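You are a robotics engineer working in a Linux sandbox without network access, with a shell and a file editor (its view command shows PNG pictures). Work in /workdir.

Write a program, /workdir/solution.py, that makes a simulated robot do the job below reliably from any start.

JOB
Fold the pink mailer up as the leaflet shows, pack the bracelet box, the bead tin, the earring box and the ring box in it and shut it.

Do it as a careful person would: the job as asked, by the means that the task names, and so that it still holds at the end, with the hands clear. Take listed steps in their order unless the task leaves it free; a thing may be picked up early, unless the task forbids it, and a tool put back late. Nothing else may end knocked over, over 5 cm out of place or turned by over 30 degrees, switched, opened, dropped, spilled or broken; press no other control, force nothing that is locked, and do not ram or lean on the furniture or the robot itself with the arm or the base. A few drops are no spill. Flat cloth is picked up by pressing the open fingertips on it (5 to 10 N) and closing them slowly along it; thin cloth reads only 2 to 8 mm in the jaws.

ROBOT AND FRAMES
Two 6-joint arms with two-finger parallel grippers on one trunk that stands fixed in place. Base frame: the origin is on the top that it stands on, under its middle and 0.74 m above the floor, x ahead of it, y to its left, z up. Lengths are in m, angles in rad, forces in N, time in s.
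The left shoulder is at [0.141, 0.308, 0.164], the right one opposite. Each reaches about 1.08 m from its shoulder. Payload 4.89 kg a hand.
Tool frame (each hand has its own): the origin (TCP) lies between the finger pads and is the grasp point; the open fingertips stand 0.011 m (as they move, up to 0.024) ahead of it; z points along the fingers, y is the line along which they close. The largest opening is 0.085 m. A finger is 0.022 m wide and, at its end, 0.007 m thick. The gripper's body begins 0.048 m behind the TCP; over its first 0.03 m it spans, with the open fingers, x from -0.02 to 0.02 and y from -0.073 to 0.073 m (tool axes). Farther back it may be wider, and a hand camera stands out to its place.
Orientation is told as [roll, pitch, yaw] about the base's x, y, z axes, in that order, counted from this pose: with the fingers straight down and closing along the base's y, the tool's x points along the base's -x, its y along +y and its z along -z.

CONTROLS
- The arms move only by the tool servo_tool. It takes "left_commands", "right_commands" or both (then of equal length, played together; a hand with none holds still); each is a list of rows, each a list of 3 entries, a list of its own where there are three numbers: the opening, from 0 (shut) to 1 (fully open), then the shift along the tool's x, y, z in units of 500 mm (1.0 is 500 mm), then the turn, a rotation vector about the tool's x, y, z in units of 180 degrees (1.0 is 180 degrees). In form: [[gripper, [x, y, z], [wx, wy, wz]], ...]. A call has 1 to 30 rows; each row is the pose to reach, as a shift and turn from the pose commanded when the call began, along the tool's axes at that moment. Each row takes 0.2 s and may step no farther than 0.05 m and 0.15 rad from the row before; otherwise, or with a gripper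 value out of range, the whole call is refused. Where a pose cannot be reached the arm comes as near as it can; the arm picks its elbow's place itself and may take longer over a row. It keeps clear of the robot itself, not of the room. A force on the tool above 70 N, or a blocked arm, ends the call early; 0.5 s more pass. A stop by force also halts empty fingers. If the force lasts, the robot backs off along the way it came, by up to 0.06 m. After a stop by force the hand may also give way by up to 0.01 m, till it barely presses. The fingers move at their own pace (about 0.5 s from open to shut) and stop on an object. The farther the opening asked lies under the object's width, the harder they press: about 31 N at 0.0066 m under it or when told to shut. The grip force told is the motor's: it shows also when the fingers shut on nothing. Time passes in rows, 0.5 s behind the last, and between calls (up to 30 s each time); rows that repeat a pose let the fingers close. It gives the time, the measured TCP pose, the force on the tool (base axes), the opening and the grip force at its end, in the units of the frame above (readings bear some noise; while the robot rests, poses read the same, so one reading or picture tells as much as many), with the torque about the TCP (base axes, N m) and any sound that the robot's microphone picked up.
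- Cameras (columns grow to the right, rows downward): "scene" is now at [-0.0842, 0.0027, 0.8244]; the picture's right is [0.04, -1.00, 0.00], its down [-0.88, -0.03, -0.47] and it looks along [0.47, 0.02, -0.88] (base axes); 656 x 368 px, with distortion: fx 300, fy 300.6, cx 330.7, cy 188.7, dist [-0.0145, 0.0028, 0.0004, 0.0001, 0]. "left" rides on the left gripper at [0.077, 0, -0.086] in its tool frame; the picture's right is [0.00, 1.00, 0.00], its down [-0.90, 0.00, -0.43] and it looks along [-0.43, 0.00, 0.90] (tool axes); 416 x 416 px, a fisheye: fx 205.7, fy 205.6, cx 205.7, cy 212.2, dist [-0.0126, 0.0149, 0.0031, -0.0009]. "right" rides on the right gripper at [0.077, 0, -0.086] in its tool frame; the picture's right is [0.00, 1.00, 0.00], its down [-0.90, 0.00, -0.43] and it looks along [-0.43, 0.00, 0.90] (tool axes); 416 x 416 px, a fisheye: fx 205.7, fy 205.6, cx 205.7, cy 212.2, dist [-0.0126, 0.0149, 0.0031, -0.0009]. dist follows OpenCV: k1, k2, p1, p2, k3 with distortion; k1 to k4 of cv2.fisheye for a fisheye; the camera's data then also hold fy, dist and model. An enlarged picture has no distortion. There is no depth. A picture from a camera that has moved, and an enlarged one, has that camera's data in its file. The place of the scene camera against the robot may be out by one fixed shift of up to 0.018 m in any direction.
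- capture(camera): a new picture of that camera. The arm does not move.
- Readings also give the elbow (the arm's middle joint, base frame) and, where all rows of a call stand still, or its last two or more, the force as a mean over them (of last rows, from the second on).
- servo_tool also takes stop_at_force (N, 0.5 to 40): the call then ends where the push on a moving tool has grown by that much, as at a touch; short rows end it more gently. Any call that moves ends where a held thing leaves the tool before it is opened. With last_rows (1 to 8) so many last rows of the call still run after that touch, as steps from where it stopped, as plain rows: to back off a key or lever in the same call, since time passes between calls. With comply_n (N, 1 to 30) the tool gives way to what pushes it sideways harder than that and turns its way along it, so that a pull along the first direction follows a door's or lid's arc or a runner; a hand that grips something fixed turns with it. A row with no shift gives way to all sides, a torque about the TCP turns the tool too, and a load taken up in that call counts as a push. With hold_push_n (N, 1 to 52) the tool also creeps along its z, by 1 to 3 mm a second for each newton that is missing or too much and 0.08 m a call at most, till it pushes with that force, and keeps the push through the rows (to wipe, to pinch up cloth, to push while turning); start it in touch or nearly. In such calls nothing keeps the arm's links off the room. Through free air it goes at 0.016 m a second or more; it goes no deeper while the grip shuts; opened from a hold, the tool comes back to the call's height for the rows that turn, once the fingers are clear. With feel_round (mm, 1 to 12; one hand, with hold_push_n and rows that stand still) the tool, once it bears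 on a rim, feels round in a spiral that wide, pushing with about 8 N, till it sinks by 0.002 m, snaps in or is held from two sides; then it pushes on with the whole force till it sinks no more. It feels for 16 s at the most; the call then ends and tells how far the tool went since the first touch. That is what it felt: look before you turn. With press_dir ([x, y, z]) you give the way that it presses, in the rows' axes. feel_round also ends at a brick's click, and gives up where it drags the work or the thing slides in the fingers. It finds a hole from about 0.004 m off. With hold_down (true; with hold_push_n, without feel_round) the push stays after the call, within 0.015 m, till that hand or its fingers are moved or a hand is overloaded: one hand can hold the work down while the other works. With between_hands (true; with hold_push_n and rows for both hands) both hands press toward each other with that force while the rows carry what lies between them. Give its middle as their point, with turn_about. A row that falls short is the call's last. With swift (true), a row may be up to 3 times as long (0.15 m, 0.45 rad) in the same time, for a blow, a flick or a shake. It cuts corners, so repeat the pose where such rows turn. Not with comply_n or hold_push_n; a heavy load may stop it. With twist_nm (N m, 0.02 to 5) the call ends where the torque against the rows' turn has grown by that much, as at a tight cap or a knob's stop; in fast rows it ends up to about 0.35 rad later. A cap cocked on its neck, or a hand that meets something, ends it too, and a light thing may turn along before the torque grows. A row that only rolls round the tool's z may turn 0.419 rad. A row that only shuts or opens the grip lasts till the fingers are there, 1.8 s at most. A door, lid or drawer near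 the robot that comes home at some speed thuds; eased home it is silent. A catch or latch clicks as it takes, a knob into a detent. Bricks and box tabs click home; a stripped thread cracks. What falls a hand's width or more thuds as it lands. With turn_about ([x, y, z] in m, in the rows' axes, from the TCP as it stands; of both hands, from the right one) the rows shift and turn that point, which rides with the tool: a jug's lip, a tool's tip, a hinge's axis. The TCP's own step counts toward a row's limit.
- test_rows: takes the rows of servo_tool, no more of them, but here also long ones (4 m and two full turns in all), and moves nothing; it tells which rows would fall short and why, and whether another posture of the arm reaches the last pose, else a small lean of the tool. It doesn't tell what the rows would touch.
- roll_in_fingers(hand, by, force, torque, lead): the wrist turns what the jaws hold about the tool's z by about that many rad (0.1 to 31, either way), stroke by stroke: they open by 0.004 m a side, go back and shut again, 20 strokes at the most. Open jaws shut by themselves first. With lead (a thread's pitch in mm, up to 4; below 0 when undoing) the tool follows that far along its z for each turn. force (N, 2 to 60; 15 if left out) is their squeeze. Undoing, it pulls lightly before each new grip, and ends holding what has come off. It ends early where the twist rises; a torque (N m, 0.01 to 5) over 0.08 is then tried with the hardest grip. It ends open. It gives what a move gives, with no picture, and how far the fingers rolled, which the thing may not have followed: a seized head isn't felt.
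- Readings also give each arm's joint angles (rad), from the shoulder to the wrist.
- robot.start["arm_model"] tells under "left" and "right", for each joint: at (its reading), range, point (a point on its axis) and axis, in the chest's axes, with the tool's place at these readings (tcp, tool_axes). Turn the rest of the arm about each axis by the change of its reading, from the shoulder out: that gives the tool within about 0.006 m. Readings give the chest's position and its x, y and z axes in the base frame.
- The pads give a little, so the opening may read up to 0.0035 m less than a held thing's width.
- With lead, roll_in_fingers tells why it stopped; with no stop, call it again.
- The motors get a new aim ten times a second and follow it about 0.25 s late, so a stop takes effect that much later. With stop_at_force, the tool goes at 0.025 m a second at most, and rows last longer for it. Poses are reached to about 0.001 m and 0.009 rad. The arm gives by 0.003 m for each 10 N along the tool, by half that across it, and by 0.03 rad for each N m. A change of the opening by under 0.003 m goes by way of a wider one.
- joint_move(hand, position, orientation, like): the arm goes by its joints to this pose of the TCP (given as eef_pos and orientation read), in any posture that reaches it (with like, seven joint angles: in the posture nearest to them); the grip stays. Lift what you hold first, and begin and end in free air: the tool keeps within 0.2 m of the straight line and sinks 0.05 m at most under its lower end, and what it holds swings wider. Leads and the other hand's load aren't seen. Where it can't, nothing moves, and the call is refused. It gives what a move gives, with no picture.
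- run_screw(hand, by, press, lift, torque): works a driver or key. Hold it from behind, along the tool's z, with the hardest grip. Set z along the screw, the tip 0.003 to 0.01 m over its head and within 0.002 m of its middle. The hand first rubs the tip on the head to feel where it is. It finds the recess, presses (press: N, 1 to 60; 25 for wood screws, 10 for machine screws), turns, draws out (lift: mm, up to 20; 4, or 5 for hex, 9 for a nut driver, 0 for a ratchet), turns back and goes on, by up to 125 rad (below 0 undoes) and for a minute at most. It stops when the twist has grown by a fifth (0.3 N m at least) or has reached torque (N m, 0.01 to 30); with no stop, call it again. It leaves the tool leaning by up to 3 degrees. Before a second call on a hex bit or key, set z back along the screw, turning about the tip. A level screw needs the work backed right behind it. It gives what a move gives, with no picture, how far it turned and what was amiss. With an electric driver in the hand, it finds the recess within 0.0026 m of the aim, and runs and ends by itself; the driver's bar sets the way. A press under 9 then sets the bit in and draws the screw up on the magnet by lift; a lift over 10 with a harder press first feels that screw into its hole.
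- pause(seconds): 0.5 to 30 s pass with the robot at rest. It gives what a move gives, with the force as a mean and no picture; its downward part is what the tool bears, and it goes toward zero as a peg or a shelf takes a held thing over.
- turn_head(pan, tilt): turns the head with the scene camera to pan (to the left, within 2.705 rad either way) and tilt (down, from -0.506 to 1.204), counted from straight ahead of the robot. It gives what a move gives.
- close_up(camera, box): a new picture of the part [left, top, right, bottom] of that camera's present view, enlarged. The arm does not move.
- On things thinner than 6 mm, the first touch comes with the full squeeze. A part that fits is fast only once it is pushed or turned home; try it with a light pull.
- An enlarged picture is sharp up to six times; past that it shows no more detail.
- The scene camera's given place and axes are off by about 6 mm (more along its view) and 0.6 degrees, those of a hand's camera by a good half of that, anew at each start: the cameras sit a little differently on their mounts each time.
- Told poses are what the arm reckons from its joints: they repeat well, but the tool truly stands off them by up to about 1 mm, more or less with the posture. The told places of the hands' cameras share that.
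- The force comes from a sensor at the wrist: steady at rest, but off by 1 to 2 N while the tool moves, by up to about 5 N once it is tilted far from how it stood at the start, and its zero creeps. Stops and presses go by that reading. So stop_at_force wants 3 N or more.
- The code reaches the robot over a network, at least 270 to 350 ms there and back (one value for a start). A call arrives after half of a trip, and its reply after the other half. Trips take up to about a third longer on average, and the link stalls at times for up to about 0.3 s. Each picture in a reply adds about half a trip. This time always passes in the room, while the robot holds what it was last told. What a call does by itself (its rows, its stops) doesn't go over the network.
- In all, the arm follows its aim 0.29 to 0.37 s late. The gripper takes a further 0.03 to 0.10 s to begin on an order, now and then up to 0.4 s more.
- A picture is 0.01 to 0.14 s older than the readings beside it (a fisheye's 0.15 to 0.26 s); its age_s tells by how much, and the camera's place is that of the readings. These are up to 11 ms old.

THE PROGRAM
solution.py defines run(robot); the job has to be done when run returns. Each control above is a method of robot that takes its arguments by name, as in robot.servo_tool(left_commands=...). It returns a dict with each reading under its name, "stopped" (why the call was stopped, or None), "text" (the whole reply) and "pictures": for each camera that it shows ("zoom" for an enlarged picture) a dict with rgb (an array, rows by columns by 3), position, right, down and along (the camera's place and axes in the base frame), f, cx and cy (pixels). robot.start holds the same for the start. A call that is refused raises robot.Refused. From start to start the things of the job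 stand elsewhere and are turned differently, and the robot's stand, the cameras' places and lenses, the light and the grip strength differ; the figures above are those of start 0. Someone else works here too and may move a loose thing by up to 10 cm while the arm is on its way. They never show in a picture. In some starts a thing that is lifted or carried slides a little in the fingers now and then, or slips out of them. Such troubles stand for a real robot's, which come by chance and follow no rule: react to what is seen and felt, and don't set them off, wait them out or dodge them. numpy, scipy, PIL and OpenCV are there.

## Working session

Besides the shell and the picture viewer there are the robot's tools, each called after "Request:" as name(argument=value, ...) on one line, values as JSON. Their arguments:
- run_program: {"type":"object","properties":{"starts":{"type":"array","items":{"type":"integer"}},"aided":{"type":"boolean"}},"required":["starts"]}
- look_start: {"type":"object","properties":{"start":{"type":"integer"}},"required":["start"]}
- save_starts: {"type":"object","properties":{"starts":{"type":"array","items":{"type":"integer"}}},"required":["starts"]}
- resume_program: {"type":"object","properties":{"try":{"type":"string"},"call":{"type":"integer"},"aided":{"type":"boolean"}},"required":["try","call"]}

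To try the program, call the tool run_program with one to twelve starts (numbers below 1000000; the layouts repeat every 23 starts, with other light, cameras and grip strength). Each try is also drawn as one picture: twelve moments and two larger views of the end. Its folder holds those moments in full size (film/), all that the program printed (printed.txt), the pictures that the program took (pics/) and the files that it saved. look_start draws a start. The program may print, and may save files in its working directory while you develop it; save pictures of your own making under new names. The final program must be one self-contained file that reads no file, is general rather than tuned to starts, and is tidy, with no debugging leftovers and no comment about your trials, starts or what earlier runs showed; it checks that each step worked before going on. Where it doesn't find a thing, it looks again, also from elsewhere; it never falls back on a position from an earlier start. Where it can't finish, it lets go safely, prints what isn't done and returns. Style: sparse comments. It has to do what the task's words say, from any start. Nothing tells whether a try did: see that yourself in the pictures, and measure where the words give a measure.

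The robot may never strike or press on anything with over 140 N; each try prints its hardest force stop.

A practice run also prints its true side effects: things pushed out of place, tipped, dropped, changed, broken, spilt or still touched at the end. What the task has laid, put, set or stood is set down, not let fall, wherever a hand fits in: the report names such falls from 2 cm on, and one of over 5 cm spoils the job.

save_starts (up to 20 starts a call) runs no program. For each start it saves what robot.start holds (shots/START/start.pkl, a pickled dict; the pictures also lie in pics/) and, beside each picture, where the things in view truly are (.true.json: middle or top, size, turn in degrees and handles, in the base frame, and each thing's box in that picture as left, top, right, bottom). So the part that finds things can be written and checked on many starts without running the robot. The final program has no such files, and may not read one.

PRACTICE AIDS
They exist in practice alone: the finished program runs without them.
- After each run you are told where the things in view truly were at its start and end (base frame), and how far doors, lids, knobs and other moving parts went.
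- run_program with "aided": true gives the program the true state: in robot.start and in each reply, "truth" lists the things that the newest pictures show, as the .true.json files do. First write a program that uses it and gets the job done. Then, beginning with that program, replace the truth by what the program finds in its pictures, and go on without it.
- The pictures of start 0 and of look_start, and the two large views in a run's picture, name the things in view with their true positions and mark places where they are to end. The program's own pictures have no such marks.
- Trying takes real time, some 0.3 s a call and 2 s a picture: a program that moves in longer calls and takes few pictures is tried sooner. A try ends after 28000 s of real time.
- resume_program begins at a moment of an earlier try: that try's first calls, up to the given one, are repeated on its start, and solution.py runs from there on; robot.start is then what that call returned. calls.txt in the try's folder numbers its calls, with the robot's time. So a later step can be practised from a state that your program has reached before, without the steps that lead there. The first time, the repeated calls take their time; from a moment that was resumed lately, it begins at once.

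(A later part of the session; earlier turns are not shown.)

View /workdir/m1.png

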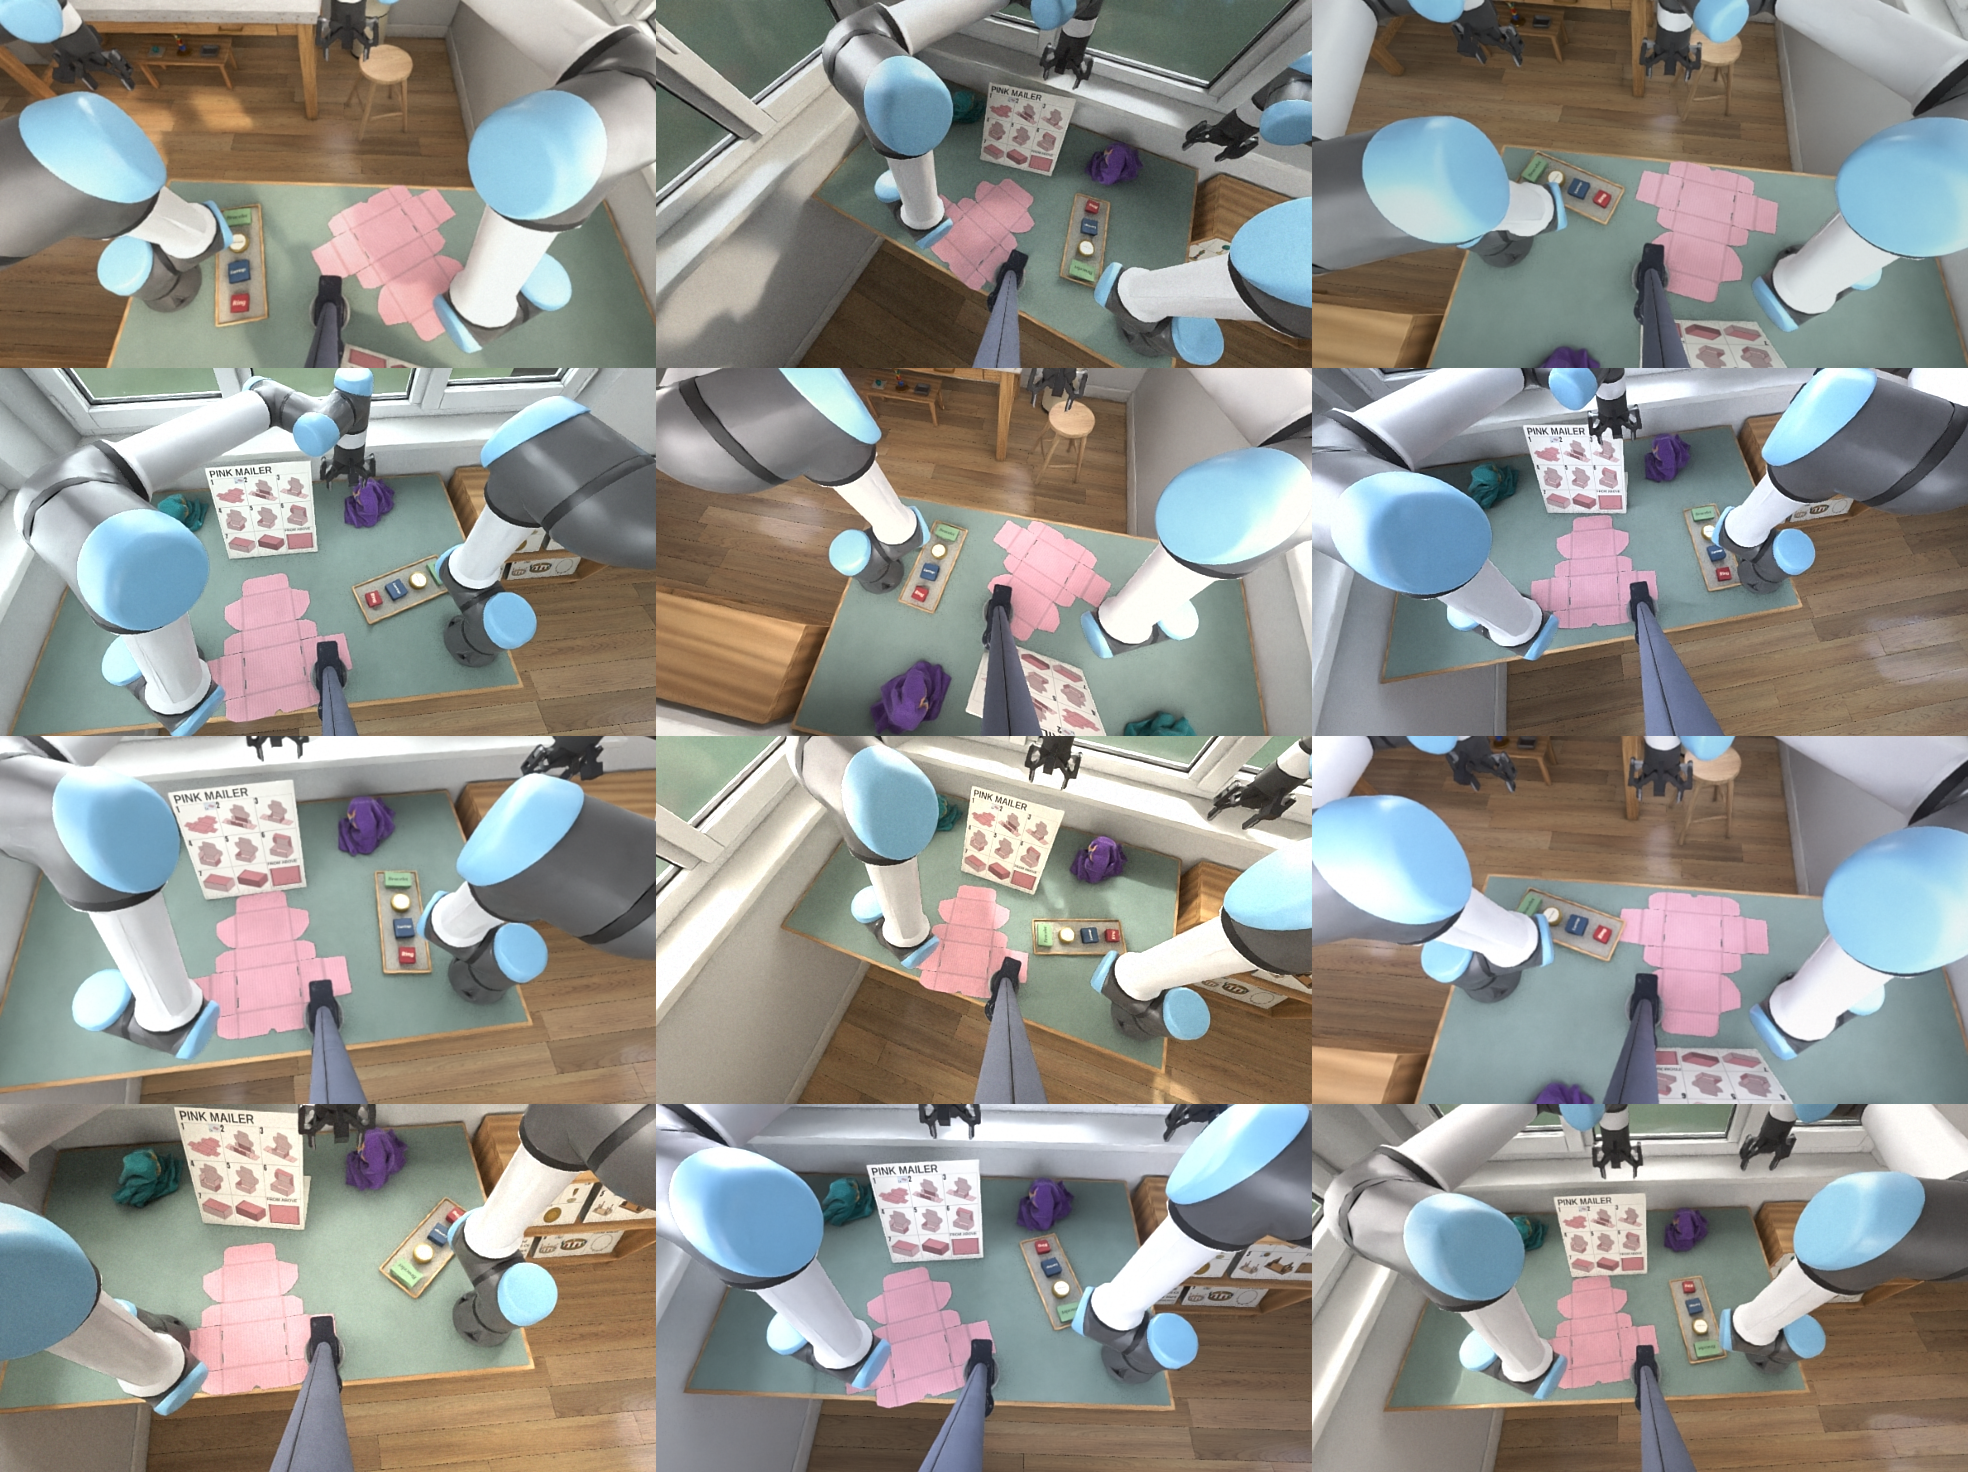

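View /workdir/m2.png

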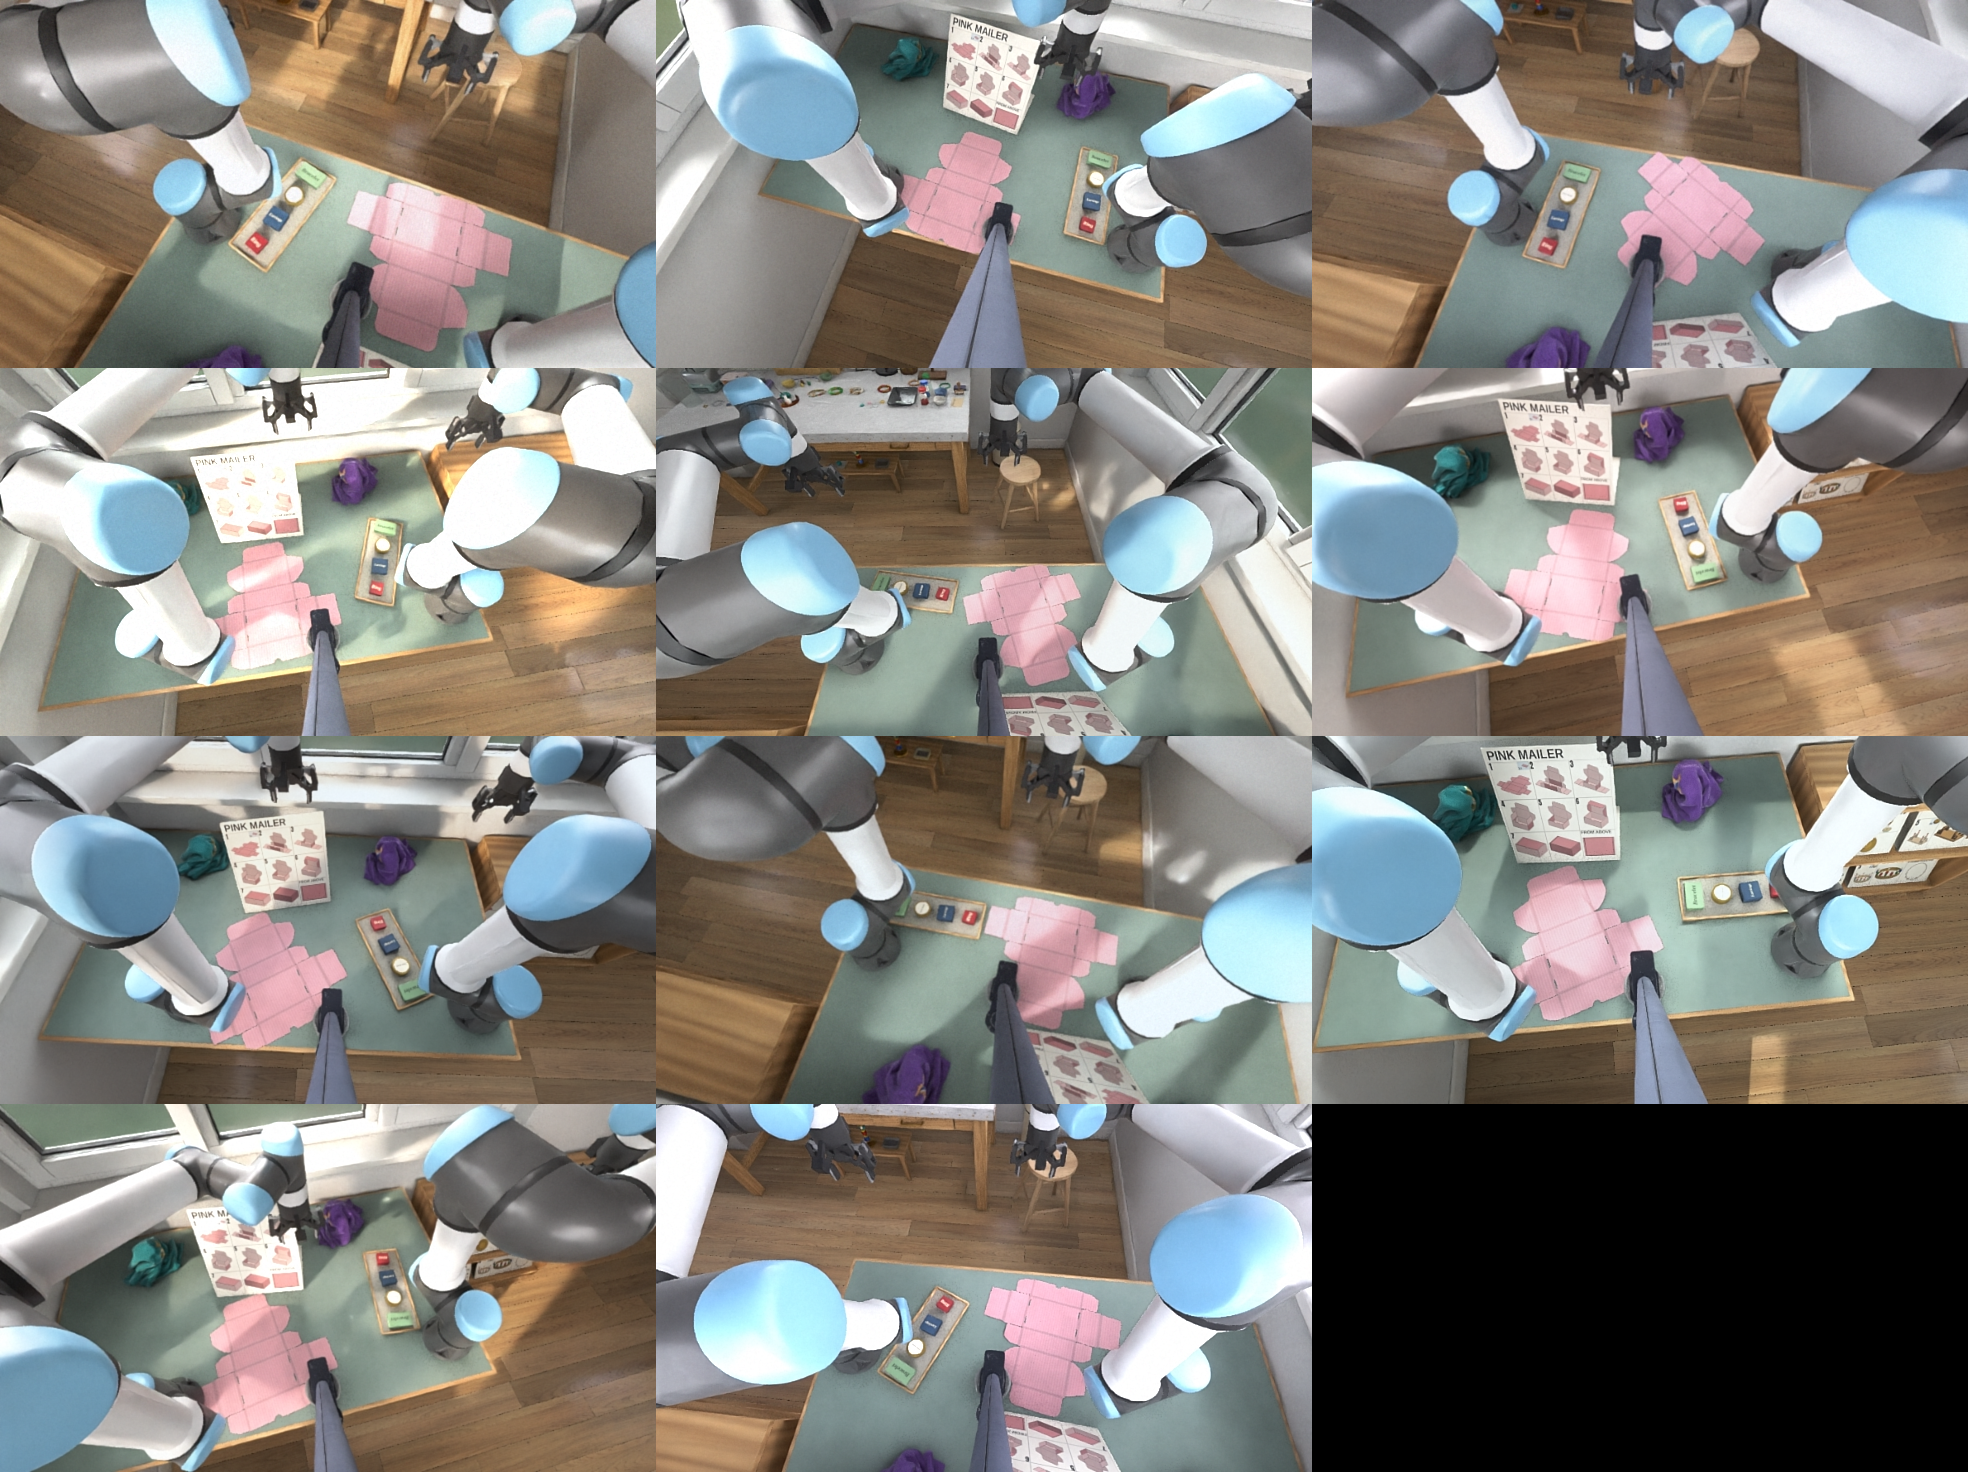

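```bash
cd /workdir; python3 -c "
import json,pickle
for i in range(23):
    s=pickle.load(open(f'shots/{i}/start.pkl','rb'))
    T={}
    for c in ['scene','left','right']:
        for t in json.load(open(f'shots/{i}/pics/000_{c}.true.json'))['things']: T[t['name']]=t
    m=T['pink mailer']; 
    print(i,'mailer',m['centre'],m['size'],m['yaw'],'in',T.get('pink mailer inside',{}).get('size'), 'fw',T.get('pink mailer front wall',{}).get('pivot'),'head',s['head pan, tilt'], 'cam',s['pictures']['scene']['position'])
    print('     ',[(n[:4],T[n]['centre'][:2],T[n]['size'],T[n]['yaw']) for n in ['bracelet box','bead tin','earring box','ring box'] if n in T])
    print('     ',[n for n in T if n not in ['bracelet box','bead tin','earring box','ring box','pink mailer','pink mailer inside']], s['left_eef_pos'],s['right_eef_pos'],s['arm_model']['left']['point'][0],s['arm_model']['right']['point'][0])
"
```

```text
0 mailer [0.221, -0.152, 0.001] [0.171, 0.112, 0.002] 120.0 in [0.132, 0.086] fw [0.269, -0.124, 0.001] head [0.035, 1.079] cam [-0.0842  0.0027  0.8244]
      [('brac', [0.246, 0.276], [0.077, 0.047, 0.02], -80.0), ('bead', [0.17, 0.26], [0.056, 0.056, 0.022], -83.0), ('earr', [0.092, 0.244], [0.052, 0.052, 0.022], -74.0), ('ring', [0.014, 0.227], [0.042, 0.042, 0.021], -82.0)]
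      ['pink mailer left front ear', 'pink mailer front wall'] [0.4608, 0.5433, 0.3075] [0.5613, -0.0211, 0.3221] [0.06, 0.42, 0.0] [0.06, -0.42, 0.0]
1 mailer [0.056, 0.175, 0.001] [0.171, 0.112, 0.002] -106.0 in [0.132, 0.086] fw None head [0.471, 1.115] cam [-0.0954  0.0329  0.8217]
      [('brac', [0.13, -0.206], [0.077, 0.047, 0.02], 96.0), ('bead', [0.206, -0.196], [0.056, 0.056, 0.022], 93.0), ('earr', [0.285, -0.185], [0.052, 0.052, 0.022], 102.0), ('ring', [0.364, -0.174], [0.042, 0.042, 0.021], 94.0)]
      ['purple beaded t-shirt', 'mailer leaflet', 'pink mailer tuck flap', 'order tray'] [0.5514, 0.1022, 0.3303] [0.56, -0.3668, 0.2441] [0.06, 0.42, 0.0] [0.06, -0.42, 0.0]
2 mailer [0.246, -0.152, 0.001] [0.171, 0.112, 0.002] 81.0 in [0.132, 0.086] fw [0.301, -0.16, 0.001] head [0.101, 1.162] cam [-0.0922  0.0069  0.8184]
      [('brac', [0.286, 0.389], [0.077, 0.047, 0.02], -20.0), ('bead', [0.262, 0.316], [0.056, 0.056, 0.022], -23.0), ('earr', [0.237, 0.24], [0.052, 0.052, 0.022], -14.0), ('ring', [0.212, 0.164], [0.042, 0.042, 0.021], -22.0)]
      ['pink mailer right front ear', 'pink mailer right inner wall', 'pink mailer right wall top', 'pink mailer right outer wall', 'pink mailer front wall', 'order tray', 'pink mailer right back ear', 'pink mailer left front ear', 'pink mailer back wall'] [0.4508, 0.4284, 0.2912] [0.4753, 0.0069, 0.2654] [0.06, 0.42, 0.0] [0.06, -0.42, 0.0]
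3 mailer [0.041, 0.151, 0.001] [0.171, 0.112, 0.002] -83.0 in [0.132, 0.086] fw None head [-0.087, 1.051] cam [-0.0821 -0.0069  0.8266]
      [('brac', [0.276, -0.382], [0.077, 0.047, 0.02], -165.0), ('bead', [0.254, -0.309], [0.056, 0.056, 0.022], -168.0), ('earr', [0.23, -0.232], [0.052, 0.052, 0.022], -159.0), ('ring', [0.207, -0.156], [0.042, 0.042, 0.021], -167.0)]
      ['purple beaded t-shirt', 'mailer leaflet', 'order tray', 'pink mailer right lid wing', 'pink mailer tuck flap', 'pink mailer right back ear', 'pink mailer lid'] [0.4659, -0.0917, 0.2485] [0.3043, -0.777, 0.3419] [0.06, 0.42, 0.0] [0.06, -0.42, 0.0]
4 mailer [0.216, -0.151, 0.001] [0.171, 0.112, 0.002] 66.0 in [0.132, 0.086] fw [0.267, -0.174, 0.001] head [0.188, 1.237] cam [-0.1002  0.0114  0.8135]
      [('brac', [0.246, 0.231], [0.077, 0.047, 0.02], -100.0), ('bead', [0.17, 0.242], [0.056, 0.056, 0.022], -103.0), ('earr', [0.09, 0.253], [0.052, 0.052, 0.022], -94.0), ('ring', [0.011, 0.264], [0.042, 0.042, 0.021], -102.0)]
      ['pink mailer right front ear', 'pink mailer right inner wall', 'pink mailer right wall top', 'pink mailer right outer wall', 'pink mailer front wall'] [0.4698, 0.6281, 0.2533] [0.5601, -0.0354, 0.3209] [0.06, 0.42, 0.0] [0.06, -0.42, 0.0]
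5 mailer [0.096, 0.15, 0.001] [0.171, 0.112, 0.002] -95.0 in [0.132, 0.086] fw None head [-0.169, 1.227] cam [-0.099  -0.0105  0.8142]
      [('brac', [0.308, -0.281], [0.077, 0.047, 0.02], -89.0), ('bead', [0.232, -0.285], [0.056, 0.056, 0.022], -92.0), ('earr', [0.152, -0.288], [0.052, 0.052, 0.022], -83.0), ('ring', [0.072, -0.292], [0.042, 0.042, 0.021], -91.0)]
      ['mailer leaflet', 'purple beaded t-shirt', 'pink mailer tuck flap', 'pink mailer right lid wing', 'pink mailer lid', 'pink mailer right back ear', 'pink mailer left lid wing', 'pink mailer back wall'] [0.4747, -0.0078, 0.2559] [0.4577, -0.5894, 0.2681] [0.06, 0.42, 0.0] [0.06, -0.42, 0.0]
6 mailer [0.098, 0.136, 0.001] [0.171, 0.112, 0.002] -87.0 in [0.132, 0.086] fw None head [-0.11, 1.168] cam [-0.0928 -0.0076  0.818 ]
      [('brac', [0.371, -0.264], [0.077, 0.047, 0.02], -98.0), ('bead', [0.295, -0.256], [0.056, 0.056, 0.022], -101.0), ('earr', [0.215, -0.249], [0.052, 0.052, 0.022], -92.0), ('ring', [0.135, -0.241], [0.042, 0.042, 0.021], -100.0)]
      ['mailer leaflet', 'purple beaded t-shirt', 'pink mailer tuck flap', 'pink mailer right lid wing'] [0.6123, 0.04, 0.2783] [0.4262, -0.5627, 0.3006] [0.06, 0.42, 0.0] [0.06, -0.42, 0.0]
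7 mailer [0.043, 0.153, 0.001] [0.171, 0.112, 0.002] -78.0 in [0.132, 0.086] fw None head [0.351, 1.201] cam [-0.0994  0.0222  0.8159]
      [('brac', [0.212, -0.079], [0.077, 0.047, 0.02], 18.0), ('bead', [0.238, -0.151], [0.056, 0.056, 0.022], 15.0), ('earr', [0.265, -0.227], [0.052, 0.052, 0.022], 24.0), ('ring', [0.292, -0.302], [0.042, 0.042, 0.021], 16.0)]
      ['mailer leaflet', 'purple beaded t-shirt', 'pink mailer tuck flap', 'pink mailer right lid wing'] [0.5562, 0.0721, 0.3112] [0.5902, -0.4344, 0.3123] [0.06, 0.42, 0.0] [0.06, -0.42, 0.0]
8 mailer [0.234, -0.122, 0.001] [0.171, 0.112, 0.002] 89.0 in [0.132, 0.086] fw [0.29, -0.123, 0.001] head [0.087, 1.176] cam [-0.0934  0.0059  0.8175]
      [('brac', [0.261, 0.361], [0.077, 0.047, 0.02], -18.0), ('bead', [0.24, 0.287], [0.056, 0.056, 0.022], -21.0), ('earr', [0.217, 0.21], [0.052, 0.052, 0.022], -12.0), ('ring', [0.195, 0.134], [0.042, 0.042, 0.021], -20.0)]
      ['pink mailer right front ear', 'pink mailer front wall', 'pink mailer right outer wall', 'pink mailer right wall top', 'pink mailer right inner wall', 'pink mailer left front ear', 'order tray', 'pink mailer right back ear', 'pink mailer left outer wall', 'pink mailer back wall'] [0.4889, 0.4243, 0.2463] [0.4745, 0.0023, 0.2598] [0.06, 0.42, 0.0] [0.06, -0.42, 0.0]
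9 mailer [0.045, 0.18, 0.001] [0.171, 0.112, 0.002] -87.0 in [0.132, 0.086] fw None head [-0.079, 1.236] cam [-0.0991 -0.0048  0.8137]
      [('brac', [0.199, -0.238], [0.077, 0.047, 0.02], 41.0), ('bead', [0.252, -0.294], [0.056, 0.056, 0.022], 38.0), ('earr', [0.307, -0.352], [0.052, 0.052, 0.022], 47.0), ('ring', [0.362, -0.41], [0.042, 0.042, 0.021], 39.0)]
      ['mailer leaflet', 'purple beaded t-shirt', 'pink mailer right lid wing', 'pink mailer tuck flap', 'pink mailer right back ear', 'order tray', 'pink mailer lid'] [0.3841, -0.0582, 0.3058] [0.3111, -0.7834, 0.2885] [0.06, 0.42, 0.0] [0.06, -0.42, 0.0]
10 mailer [0.045, 0.178, 0.001] [0.171, 0.112, 0.002] -72.0 in [0.132, 0.086] fw None head [0.024, 1.169] cam [-0.0925  0.0016  0.818 ]
      [('brac', [0.187, -0.261], [0.077, 0.047, 0.02], 106.0), ('bead', [0.26, -0.237], [0.056, 0.056, 0.022], 103.0), ('earr', [0.336, -0.211], [0.052, 0.052, 0.022], 112.0), ('ring', [0.412, -0.186], [0.042, 0.042, 0.021], 104.0)]
      ['mailer leaflet', 'purple beaded t-shirt', 'pink mailer tuck flap', 'pink mailer right lid wing'] [0.5532, 0.0909, 0.3164] [0.5951, -0.5278, 0.2931] [0.06, 0.42, 0.0] [0.06, -0.42, 0.0]
11 mailer [0.094, 0.168, 0.001] [0.171, 0.112, 0.002] -83.0 in [0.132, 0.086] fw None head [-0.031, 1.119] cam [-0.0878 -0.0023  0.8216]
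      [('brac', [0.074, -0.21], [0.077, 0.047, 0.02], 96.0), ('bead', [0.15, -0.2], [0.056, 0.056, 0.022], 93.0), ('earr', [0.229, -0.189], [0.052, 0.052, 0.022], 102.0), ('ring', [0.309, -0.179], [0.042, 0.042, 0.021], 94.0)]
      ['mailer leaflet', 'purple beaded t-shirt', 'pink mailer tuck flap', 'pink mailer right lid wing'] [0.5578, 0.0603, 0.3188] [0.5764, -0.3819, 0.3226] [0.06, 0.42, 0.0] [0.06, -0.42, 0.0]
12 mailer [0.247, -0.132, 0.001] [0.171, 0.112, 0.002] 93.0 in [0.132, 0.086] fw [0.303, -0.13, 0.001] head [0.391, 1.129] cam [-0.0941  0.0271  0.8208]
      [('brac', [0.273, 0.222], [0.077, 0.047, 0.02], -104.0), ('bead', [0.198, 0.238], [0.056, 0.056, 0.022], -107.0), ('earr', [0.12, 0.255], [0.052, 0.052, 0.022], -98.0), ('ring', [0.042, 0.273], [0.042, 0.042, 0.021], -106.0)]
      ['pink mailer right front ear', 'pink mailer front wall', 'pink mailer right outer wall', 'pink mailer right wall top', 'pink mailer left front ear', 'pink mailer right inner wall', 'pink mailer left outer wall', 'pink mailer right back ear', 'pink mailer back wall', 'pink mailer left wall top'] [0.4536, 0.5675, 0.2378] [0.4736, -0.0321, 0.2889] [0.06, 0.42, 0.0] [0.06, -0.42, 0.0]
13 mailer [0.044, 0.156, 0.001] [0.171, 0.112, 0.002] -96.0 in [0.132, 0.086] fw None head [0.25, 1.253] cam [-0.1026  0.0147  0.8127]
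      [('brac', [0.33, -0.282], [0.077, 0.047, 0.02], -95.0), ('bead', [0.253, -0.278], [0.056, 0.056, 0.022], -98.0), ('earr', [0.173, -0.274], [0.052, 0.052, 0.022], -89.0), ('ring', [0.093, -0.27], [0.042, 0.042, 0.021], -97.0)]
      ['mailer leaflet', 'pink mailer right lid wing', 'purple beaded t-shirt', 'pink mailer tuck flap', 'pink mailer lid', 'order tray', 'pink mailer right back ear', 'pink mailer back wall', 'pink mailer left lid wing'] [0.3838, -0.0594, 0.2869] [0.3814, -0.5874, 0.2813] [0.06, 0.42, 0.0] [0.06, -0.42, 0.0]
14 mailer [0.221, -0.121, 0.001] [0.171, 0.112, 0.002] 57.0 in [0.132, 0.086] fw [0.268, -0.152, 0.001] head [0.168, 1.166] cam [-0.0931  0.0113  0.8182]
      [('brac', [0.244, 0.267], [0.077, 0.047, 0.02], -96.0), ('bead', [0.167, 0.272], [0.056, 0.056, 0.022], -99.0), ('earr', [0.088, 0.279], [0.052, 0.052, 0.022], -90.0), ('ring', [0.008, 0.285], [0.042, 0.042, 0.021], -98.0)]
      ['pink mailer right inner wall', 'pink mailer right wall top', 'pink mailer right outer wall', 'pink mailer right front ear', 'pink mailer right back ear', 'pink mailer front wall', 'pink mailer right lid wing', 'pink mailer back wall', 'pink mailer lid', 'order tray'] [0.3073, 0.7801, 0.2935] [0.3833, 0.0637, 0.2769] [0.06, 0.42, 0.0] [0.06, -0.42, 0.0]
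15 mailer [0.074, 0.153, 0.001] [0.171, 0.112, 0.002] -85.0 in [0.132, 0.086] fw None head [-0.145, 1.157] cam [-0.0921 -0.01    0.8188]
      [('brac', [0.356, -0.277], [0.077, 0.047, 0.02], -112.0), ('bead', [0.284, -0.25], [0.056, 0.056, 0.022], -115.0), ('earr', [0.209, -0.222], [0.052, 0.052, 0.022], -106.0), ('ring', [0.134, -0.195], [0.042, 0.042, 0.021], -114.0)]
      ['mailer leaflet', 'purple beaded t-shirt', 'pink mailer tuck flap', 'pink mailer right lid wing', 'order tray'] [0.5609, 0.0084, 0.3057] [0.4671, -0.4972, 0.2694] [0.06, 0.42, 0.0] [0.06, -0.42, 0.0]
16 mailer [0.237, -0.131, 0.001] [0.171, 0.112, 0.002] 103.0 in [0.132, 0.086] fw [0.291, -0.118, 0.001] head [-0.016, 1.051] cam [-0.0817 -0.0013  0.8266]
      [('brac', [0.283, 0.395], [0.077, 0.047, 0.02], -11.0), ('bead', [0.272, 0.319], [0.056, 0.056, 0.022], -14.0), ('earr', [0.259, 0.24], [0.052, 0.052, 0.022], -5.0), ('ring', [0.247, 0.161], [0.042, 0.042, 0.021], -13.0)]
      ['pink mailer front wall', 'order tray', 'pink mailer right front ear', 'pink mailer left front ear'] [0.4705, 0.4945, 0.3053] [0.5593, -0.0478, 0.3414] [0.06, 0.42, 0.0] [0.06, -0.42, 0.0]
17 mailer [0.071, 0.172, 0.001] [0.171, 0.112, 0.002] -111.0 in [0.132, 0.086] fw None head [-0.201, 1.251] cam [-0.1017 -0.012   0.8127]
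      [('brac', [0.057, -0.227], [0.077, 0.047, 0.02], 91.0), ('bead', [0.134, -0.222], [0.056, 0.056, 0.022], 88.0), ('earr', [0.214, -0.218], [0.052, 0.052, 0.022], 97.0), ('ring', [0.293, -0.213], [0.042, 0.042, 0.021], 89.0)]
      ['mailer leaflet', 'purple beaded t-shirt', 'pink mailer tuck flap', 'pink mailer lid', 'pink mailer right lid wing', 'pink mailer left lid wing'] [0.4745, -0.0152, 0.2927] [0.4973, -0.5691, 0.2659] [0.06, 0.42, 0.0] [0.06, -0.42, 0.0]
18 mailer [0.078, 0.163, 0.001] [0.171, 0.112, 0.002] -60.0 in [0.132, 0.086] fw None head [0.038, 1.101] cam [-0.0863  0.0028  0.8227]
      [('brac', [0.1, -0.24], [0.077, 0.047, 0.02], 111.0), ('bead', [0.171, -0.209], [0.056, 0.056, 0.022], 108.0), ('earr', [0.244, -0.178], [0.052, 0.052, 0.022], 117.0), ('ring', [0.318, -0.146], [0.042, 0.042, 0.021], 109.0)]
      ['mailer leaflet', 'purple beaded t-shirt', 'pink mailer right lid wing', 'pink mailer tuck flap'] [0.5461, 0.1311, 0.3121] [0.5394, -0.4419, 0.2742] [0.06, 0.42, 0.0] [0.06, -0.42, 0.0]
19 mailer [0.217, -0.123, 0.001] [0.171, 0.112, 0.002] 87.0 in [0.132, 0.086] fw [0.273, -0.127, 0.001] head [0.19, 1.187] cam [-0.0953  0.0125  0.8168]
      [('brac', [0.213, 0.387], [0.077, 0.047, 0.02], -1.0), ('bead', [0.214, 0.31], [0.056, 0.056, 0.022], -4.0), ('earr', [0.215, 0.23], [0.052, 0.052, 0.022], 5.0), ('ring', [0.215, 0.15], [0.042, 0.042, 0.021], -3.0)]
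      ['pink mailer right front ear', 'pink mailer front wall', 'pink mailer right outer wall', 'pink mailer right wall top', 'pink mailer right inner wall', 'pink mailer left front ear', 'pink mailer right back ear'] [0.3164, 0.7554, 0.2388] [0.4743, -0.0189, 0.2916] [0.06, 0.42, 0.0] [0.06, -0.42, 0.0]
20 mailer [0.085, 0.157, 0.001] [0.171, 0.112, 0.002] -73.0 in [0.132, 0.086] fw None head [-0.096, 1.251] cam [-0.1007 -0.0058  0.8128]
      [('brac', [0.235, -0.159], [0.077, 0.047, 0.02], -3.0), ('bead', [0.234, -0.236], [0.056, 0.056, 0.022], -6.0), ('earr', [0.233, -0.316], [0.052, 0.052, 0.022], 3.0), ('ring', [0.232, -0.396], [0.042, 0.042, 0.021], -5.0)]
      ['mailer leaflet', 'purple beaded t-shirt', 'pink mailer right lid wing', 'pink mailer tuck flap', 'pink mailer right back ear', 'pink mailer lid', 'pink mailer right inner wall', 'pink mailer right wall top', 'order tray', 'pink mailer right outer wall'] [0.4744, -0.0186, 0.2669] [0.3199, -0.7863, 0.3002] [0.06, 0.42, 0.0] [0.06, -0.42, 0.0]
21 mailer [0.073, 0.159, 0.001] [0.171, 0.112, 0.002] -81.0 in [0.132, 0.086] fw None head [-0.244, 1.124] cam [-0.0903 -0.0173  0.8212]
      [('brac', [0.15, -0.289], [0.077, 0.047, 0.02], 83.0), ('bead', [0.226, -0.297], [0.056, 0.056, 0.022], 80.0), ('earr', [0.306, -0.304], [0.052, 0.052, 0.022], 89.0), ('ring', [0.386, -0.312], [0.042, 0.042, 0.021], 81.0)]
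      ['mailer leaflet', 'pink mailer right lid wing', 'pink mailer right back ear', 'pink mailer tuck flap', 'purple beaded t-shirt', 'pink mailer lid', 'pink mailer right inner wall', 'pink mailer right wall top', 'order tray', 'pink mailer back wall'] [0.388, -0.0271, 0.2337] [0.2843, -0.7622, 0.3202] [0.06, 0.42, 0.0] [0.06, -0.42, 0.0]
22 mailer [0.217, -0.175, 0.001] [0.171, 0.112, 0.002] 79.0 in [0.132, 0.086] fw [0.272, -0.186, 0.001] head [0.084, 1.145] cam [-0.0904  0.006   0.8196]
      [('brac', [0.008, 0.267], [0.077, 0.047, 0.02], 64.0), ('bead', [0.078, 0.236], [0.056, 0.056, 0.022], 61.0), ('earr', [0.151, 0.204], [0.052, 0.052, 0.022], 70.0), ('ring', [0.225, 0.172], [0.042, 0.042, 0.021], 62.0)]
      ['pink mailer right front ear', 'pink mailer front wall', 'pink mailer right inner wall', 'pink mailer right wall top', 'pink mailer right outer wall', 'pink mailer left front ear'] [0.4417, 0.402, 0.3156] [0.5563, -0.0703, 0.2613] [0.06, 0.42, 0.0] [0.06, -0.42, 0.0]
```

```bash
cd /workdir; cat > solution.py <<'E'
def run(robot):
    r=robot.close_up(camera="scene",box=[160,40,320,170]); print(r['text']); print({k:v for k,v in r['pictures']['zoom'].items() if k!='rgb'}, r['pictures']['zoom']['rgb'].shape)
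    for b in ([168,62,238,132],[228,60,298,130],[180,100,250,170],[240,95,310,165],[195,58,245,108],[190,150,350,310],[360,125,440,245]):
        r=robot.close_up(camera="scene",box=b)
        print(r['pictures']['zoom']['rgb'].shape)
E
cat shots/6/pics/000_scene.true.json
```

```text
{"time_s": 0.0, "things": [{"name": "pink mailer", "centre": [0.098, 0.136, 0.001], "size": [0.171, 0.112, 0.002], "yaw": -87.0, "tilt": 0, "foot_top_z": [0.0, 0.002], "box": [235, 225, 303, 278]}, {"name": "bracelet box", "centre": [0.371, -0.264, 0.016], "size": [0.077, 0.047, 0.02], "yaw": -98.0, "tilt": 0, "foot_top_z": [0.006, 0.026], "box": [384, 136, 412, 153]}, {"name": "pink mailer inside", "top": [0.102, 0.136, 0.002], "size": [0.132, 0.086], "yaw": -87.0}, {"name": "bead tin", "centre": [0.295, -0.256, 0.017], "size": [0.056, 0.056, 0.022], "yaw": -101.0, "tilt": 0, "foot_top_z": [0.006, 0.028], "box": [390, 157, 411, 177]}, {"name": "earring box", "centre": [0.215, -0.249, 0.017], "size": [0.052, 0.052, 0.022], "yaw": -92.0, "tilt": 0, "foot_top_z": [0.006, 0.028], "box": [393, 181, 415, 203]}, {"name": "ring box", "centre": [0.135, -0.241, 0.017], "size": [0.042, 0.042, 0.021], "yaw": -100.0, "tilt": 0, "foot_top_z": [0.006, 0.027], "box": [399, 210, 416, 228]}, {"name": "mailer leaflet", "centre": [0.477, 0.163, 0.133], "size": [0.3, 0.193, 0.265], "yaw": -88.0, "tilt": 0, "foot_top_z": [0.0, 0.265], "box": [167, 44, 307, 164]}, {"name": "purple beaded t-shirt", "centre": [0.584, -0.201, 0.034], "corners": [[0.485, -0.147, 0.006], [0.634, -0.315, 0.011], [0.68, -0.259, 0.036], [0.514, -0.103, 0.004]], "top_z": 0.117, "own_corners": [[0.505, -0.209, 0.001], [0.576, -0.197, 0.001], [0.633, -0.298, 0.001], [0.53, -0.125, 0.001]], "lies_open": 0.2, "neck": [0.671, -0.225, 0.008],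 "box": [338, 60, 396, 120]}, {"name": "pink mailer tuck flap", "centre": [0.353, 0.147, 0.001], "handles": [[0.373, 0.148, 0.001]], "moves": "turns", "axis": [0.05, -1.0, 0.0], "pivot": [0.325, 0.146, 0.001], "now": -0.0, "shut_open": [90.0, 0.0], "box": [236, 155, 287, 177]}, {"name": "pink mailer right lid wing", "centre": [0.276, 0.043, 0.001], "handles": [[0.289, 0.021, 0.001]], "moves": "turns", "axis": [-1.0, -0.05, 0.0], "pivot": [0.273, 0.066, 0.001], "now": 0.0, "shut_open": [90.0, 0.0], "box": [288, 171, 309, 204]}]}
```

Request:
run_program(starts=[6], aided=true)

```text
start 6: the program ran to its end; ended at 4 s after 8 calls; force stops 0; side effects: none; picture: runs/003_start6/film.png
truly, at the start (base frame, m): pink mailer middle [0.098, 0.136, 0.001], turned -87.0 degrees; bracelet box middle [0.371, -0.264, 0.016], turned -98.0 degrees; pink mailer inside top [0.102, 0.136, 0.002], turned -87.0 degrees; bead tin middle [0.295, -0.256, 0.017], turned -101.0 degrees; earring box middle [0.215, -0.249, 0.017], turned -92.0 degrees; ring box middle [0.135, -0.241, 0.017], turned -100.0 degrees; mailer leaflet middle [0.477, 0.163, 0.133], turned -88.0 degrees; purple beaded t-shirt middle [0.584, -0.201, 0.034], its own corners (two of the hem, then the upper outer ends) [[0.505, -0.209, 0.001], [0.576, -0.197, 0.001], [0.633, -0.298, 0.001], [0.53, -0.125, 0.001]], the middle of its top edge [0.671, -0.225, 0.008], 20% lying open; pink mailer tuck flap middle [0.353, 0.147, 0.001], turned to -0.0 degrees (shut 90.0, open 0.0); pink mailer right lid wing middle [0.276, 0.043, 0.001], turned to 0.0 degrees (shut 90.0, open 0.0)
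truly, at the end (base frame, m): pink mailer middle [0.098, 0.136, 0.001], turned -87.0 degrees; bracelet box middle [0.371, -0.264, 0.016], turned -98.0 degrees; pink mailer inside top [0.102, 0.136, 0.002], turned -87.0 degrees; bead tin middle [0.295, -0.256, 0.017], turned -101.0 degrees; earring box middle [0.215, -0.249, 0.017], turned -92.0 degrees; ring box middle [0.135, -0.241, 0.017], turned -100.0 degrees; mailer leaflet middle [0.477, 0.163, 0.133], turned -88.0 degrees; purple beaded t-shirt middle [0.584, -0.201, 0.034], its own corners (two of the hem, then the upper outer ends) [[0.505, -0.209, 0.001], [0.576, -0.197, 0.001], [0.633, -0.298, 0.001], [0.53, -0.125, 0.001]], the middle of its top edge [0.671, -0.225, 0.008], 20% lying open; pink mailer tuck flap middle [0.353, 0.147, 0.001], turned to -0.0 degrees (shut 90.0, open 0.0); pink mailer right lid wing middle [0.276, 0.043, 0.001], turned to 0.0 degrees (shut 90.0, open 0.0)
truly, parts that move: pink mailer tuck flap turns from 90 (shut) to 0 (open) degrees: -0 at the start, -0 to -0 on the way, -0 at the end; pink mailer right lid wing turns from 90 (shut) to 0 (open) degrees: 0 at the start, 0 to 0 on the way, 0 at the end
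2.85 times; it has an f, cx and cy of its own
{'position': array([-0.0928, -0.0075,  0.818 ]), 'right': array([-0.1106, -0.9939,  0.    ]), 'down': array([-0.9145,  0.1018, -0.3916]), 'along': array([ 0.3892, -0.0433, -0.9201]), 'f': 890.3, 'cx': 588.1, 'cy': 426.1, 'age_s': 0.037} (373, 656, 3)
(373, 656, 3)
(373, 656, 3)
(373, 656, 3)
(373, 656, 3)
(373, 656, 3)
(373, 656, 3)
(373, 656, 3)
```

```bash
cd /workdir; ls -R runs/003_start6; cat runs/003_start6/calls.txt; python3 -c "
from PIL import Image
import glob
fs=sorted(glob.glob('runs/003_start6/pics/*zoom.png'))
print(fs)
W=Image.new('RGB',(656*2,373*4))
for i,f in enumerate(fs):
    W.paste(Image.open(f),(656*(i%2),373*(i//2)))
W.save('m1.png')
"
```

```text
runs/003_start6:
calls.txt
film
film.png
pics
printed.txt
solution.py

runs/003_start6/film:
00_0s.png
01_0s.png
02_0s.png
03_0s.png
04_0s.png
05_0s.png
06_4s.png
07_4s.png
08_4s.png
09_4s.png
10_4s.png
11_4s.png

runs/003_start6/pics:
000_left.json
000_left.png
000_right.json
000_right.png
000_scene.json
000_scene.png
001_zoom.json
001_zoom.png
002_zoom.json
002_zoom.png
003_zoom.json
003_zoom.png
004_zoom.json
004_zoom.png
005_zoom.json
005_zoom.png
006_zoom.json
006_zoom.png
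007_zoom.json
007_zoom.png
008_zoom.json
008_zoom.png
1 0.2 s close_up
2 0.7 s close_up
3 1.1 s close_up
4 1.7 s close_up
5 2.2 s close_up
6 2.7 s close_up
7 3.2 s close_up
8 3.7 s close_up
['runs/003_start6/pics/001_zoom.png', 'runs/003_start6/pics/002_zoom.png', 'runs/003_start6/pics/003_zoom.png', 'runs/003_start6/pics/004_zoom.png', 'runs/003_start6/pics/005_zoom.png', 'runs/003_start6/pics/006_zoom.png', 'runs/003_start6/pics/007_zoom.png', 'runs/003_start6/pics/008_zoom.png']
```

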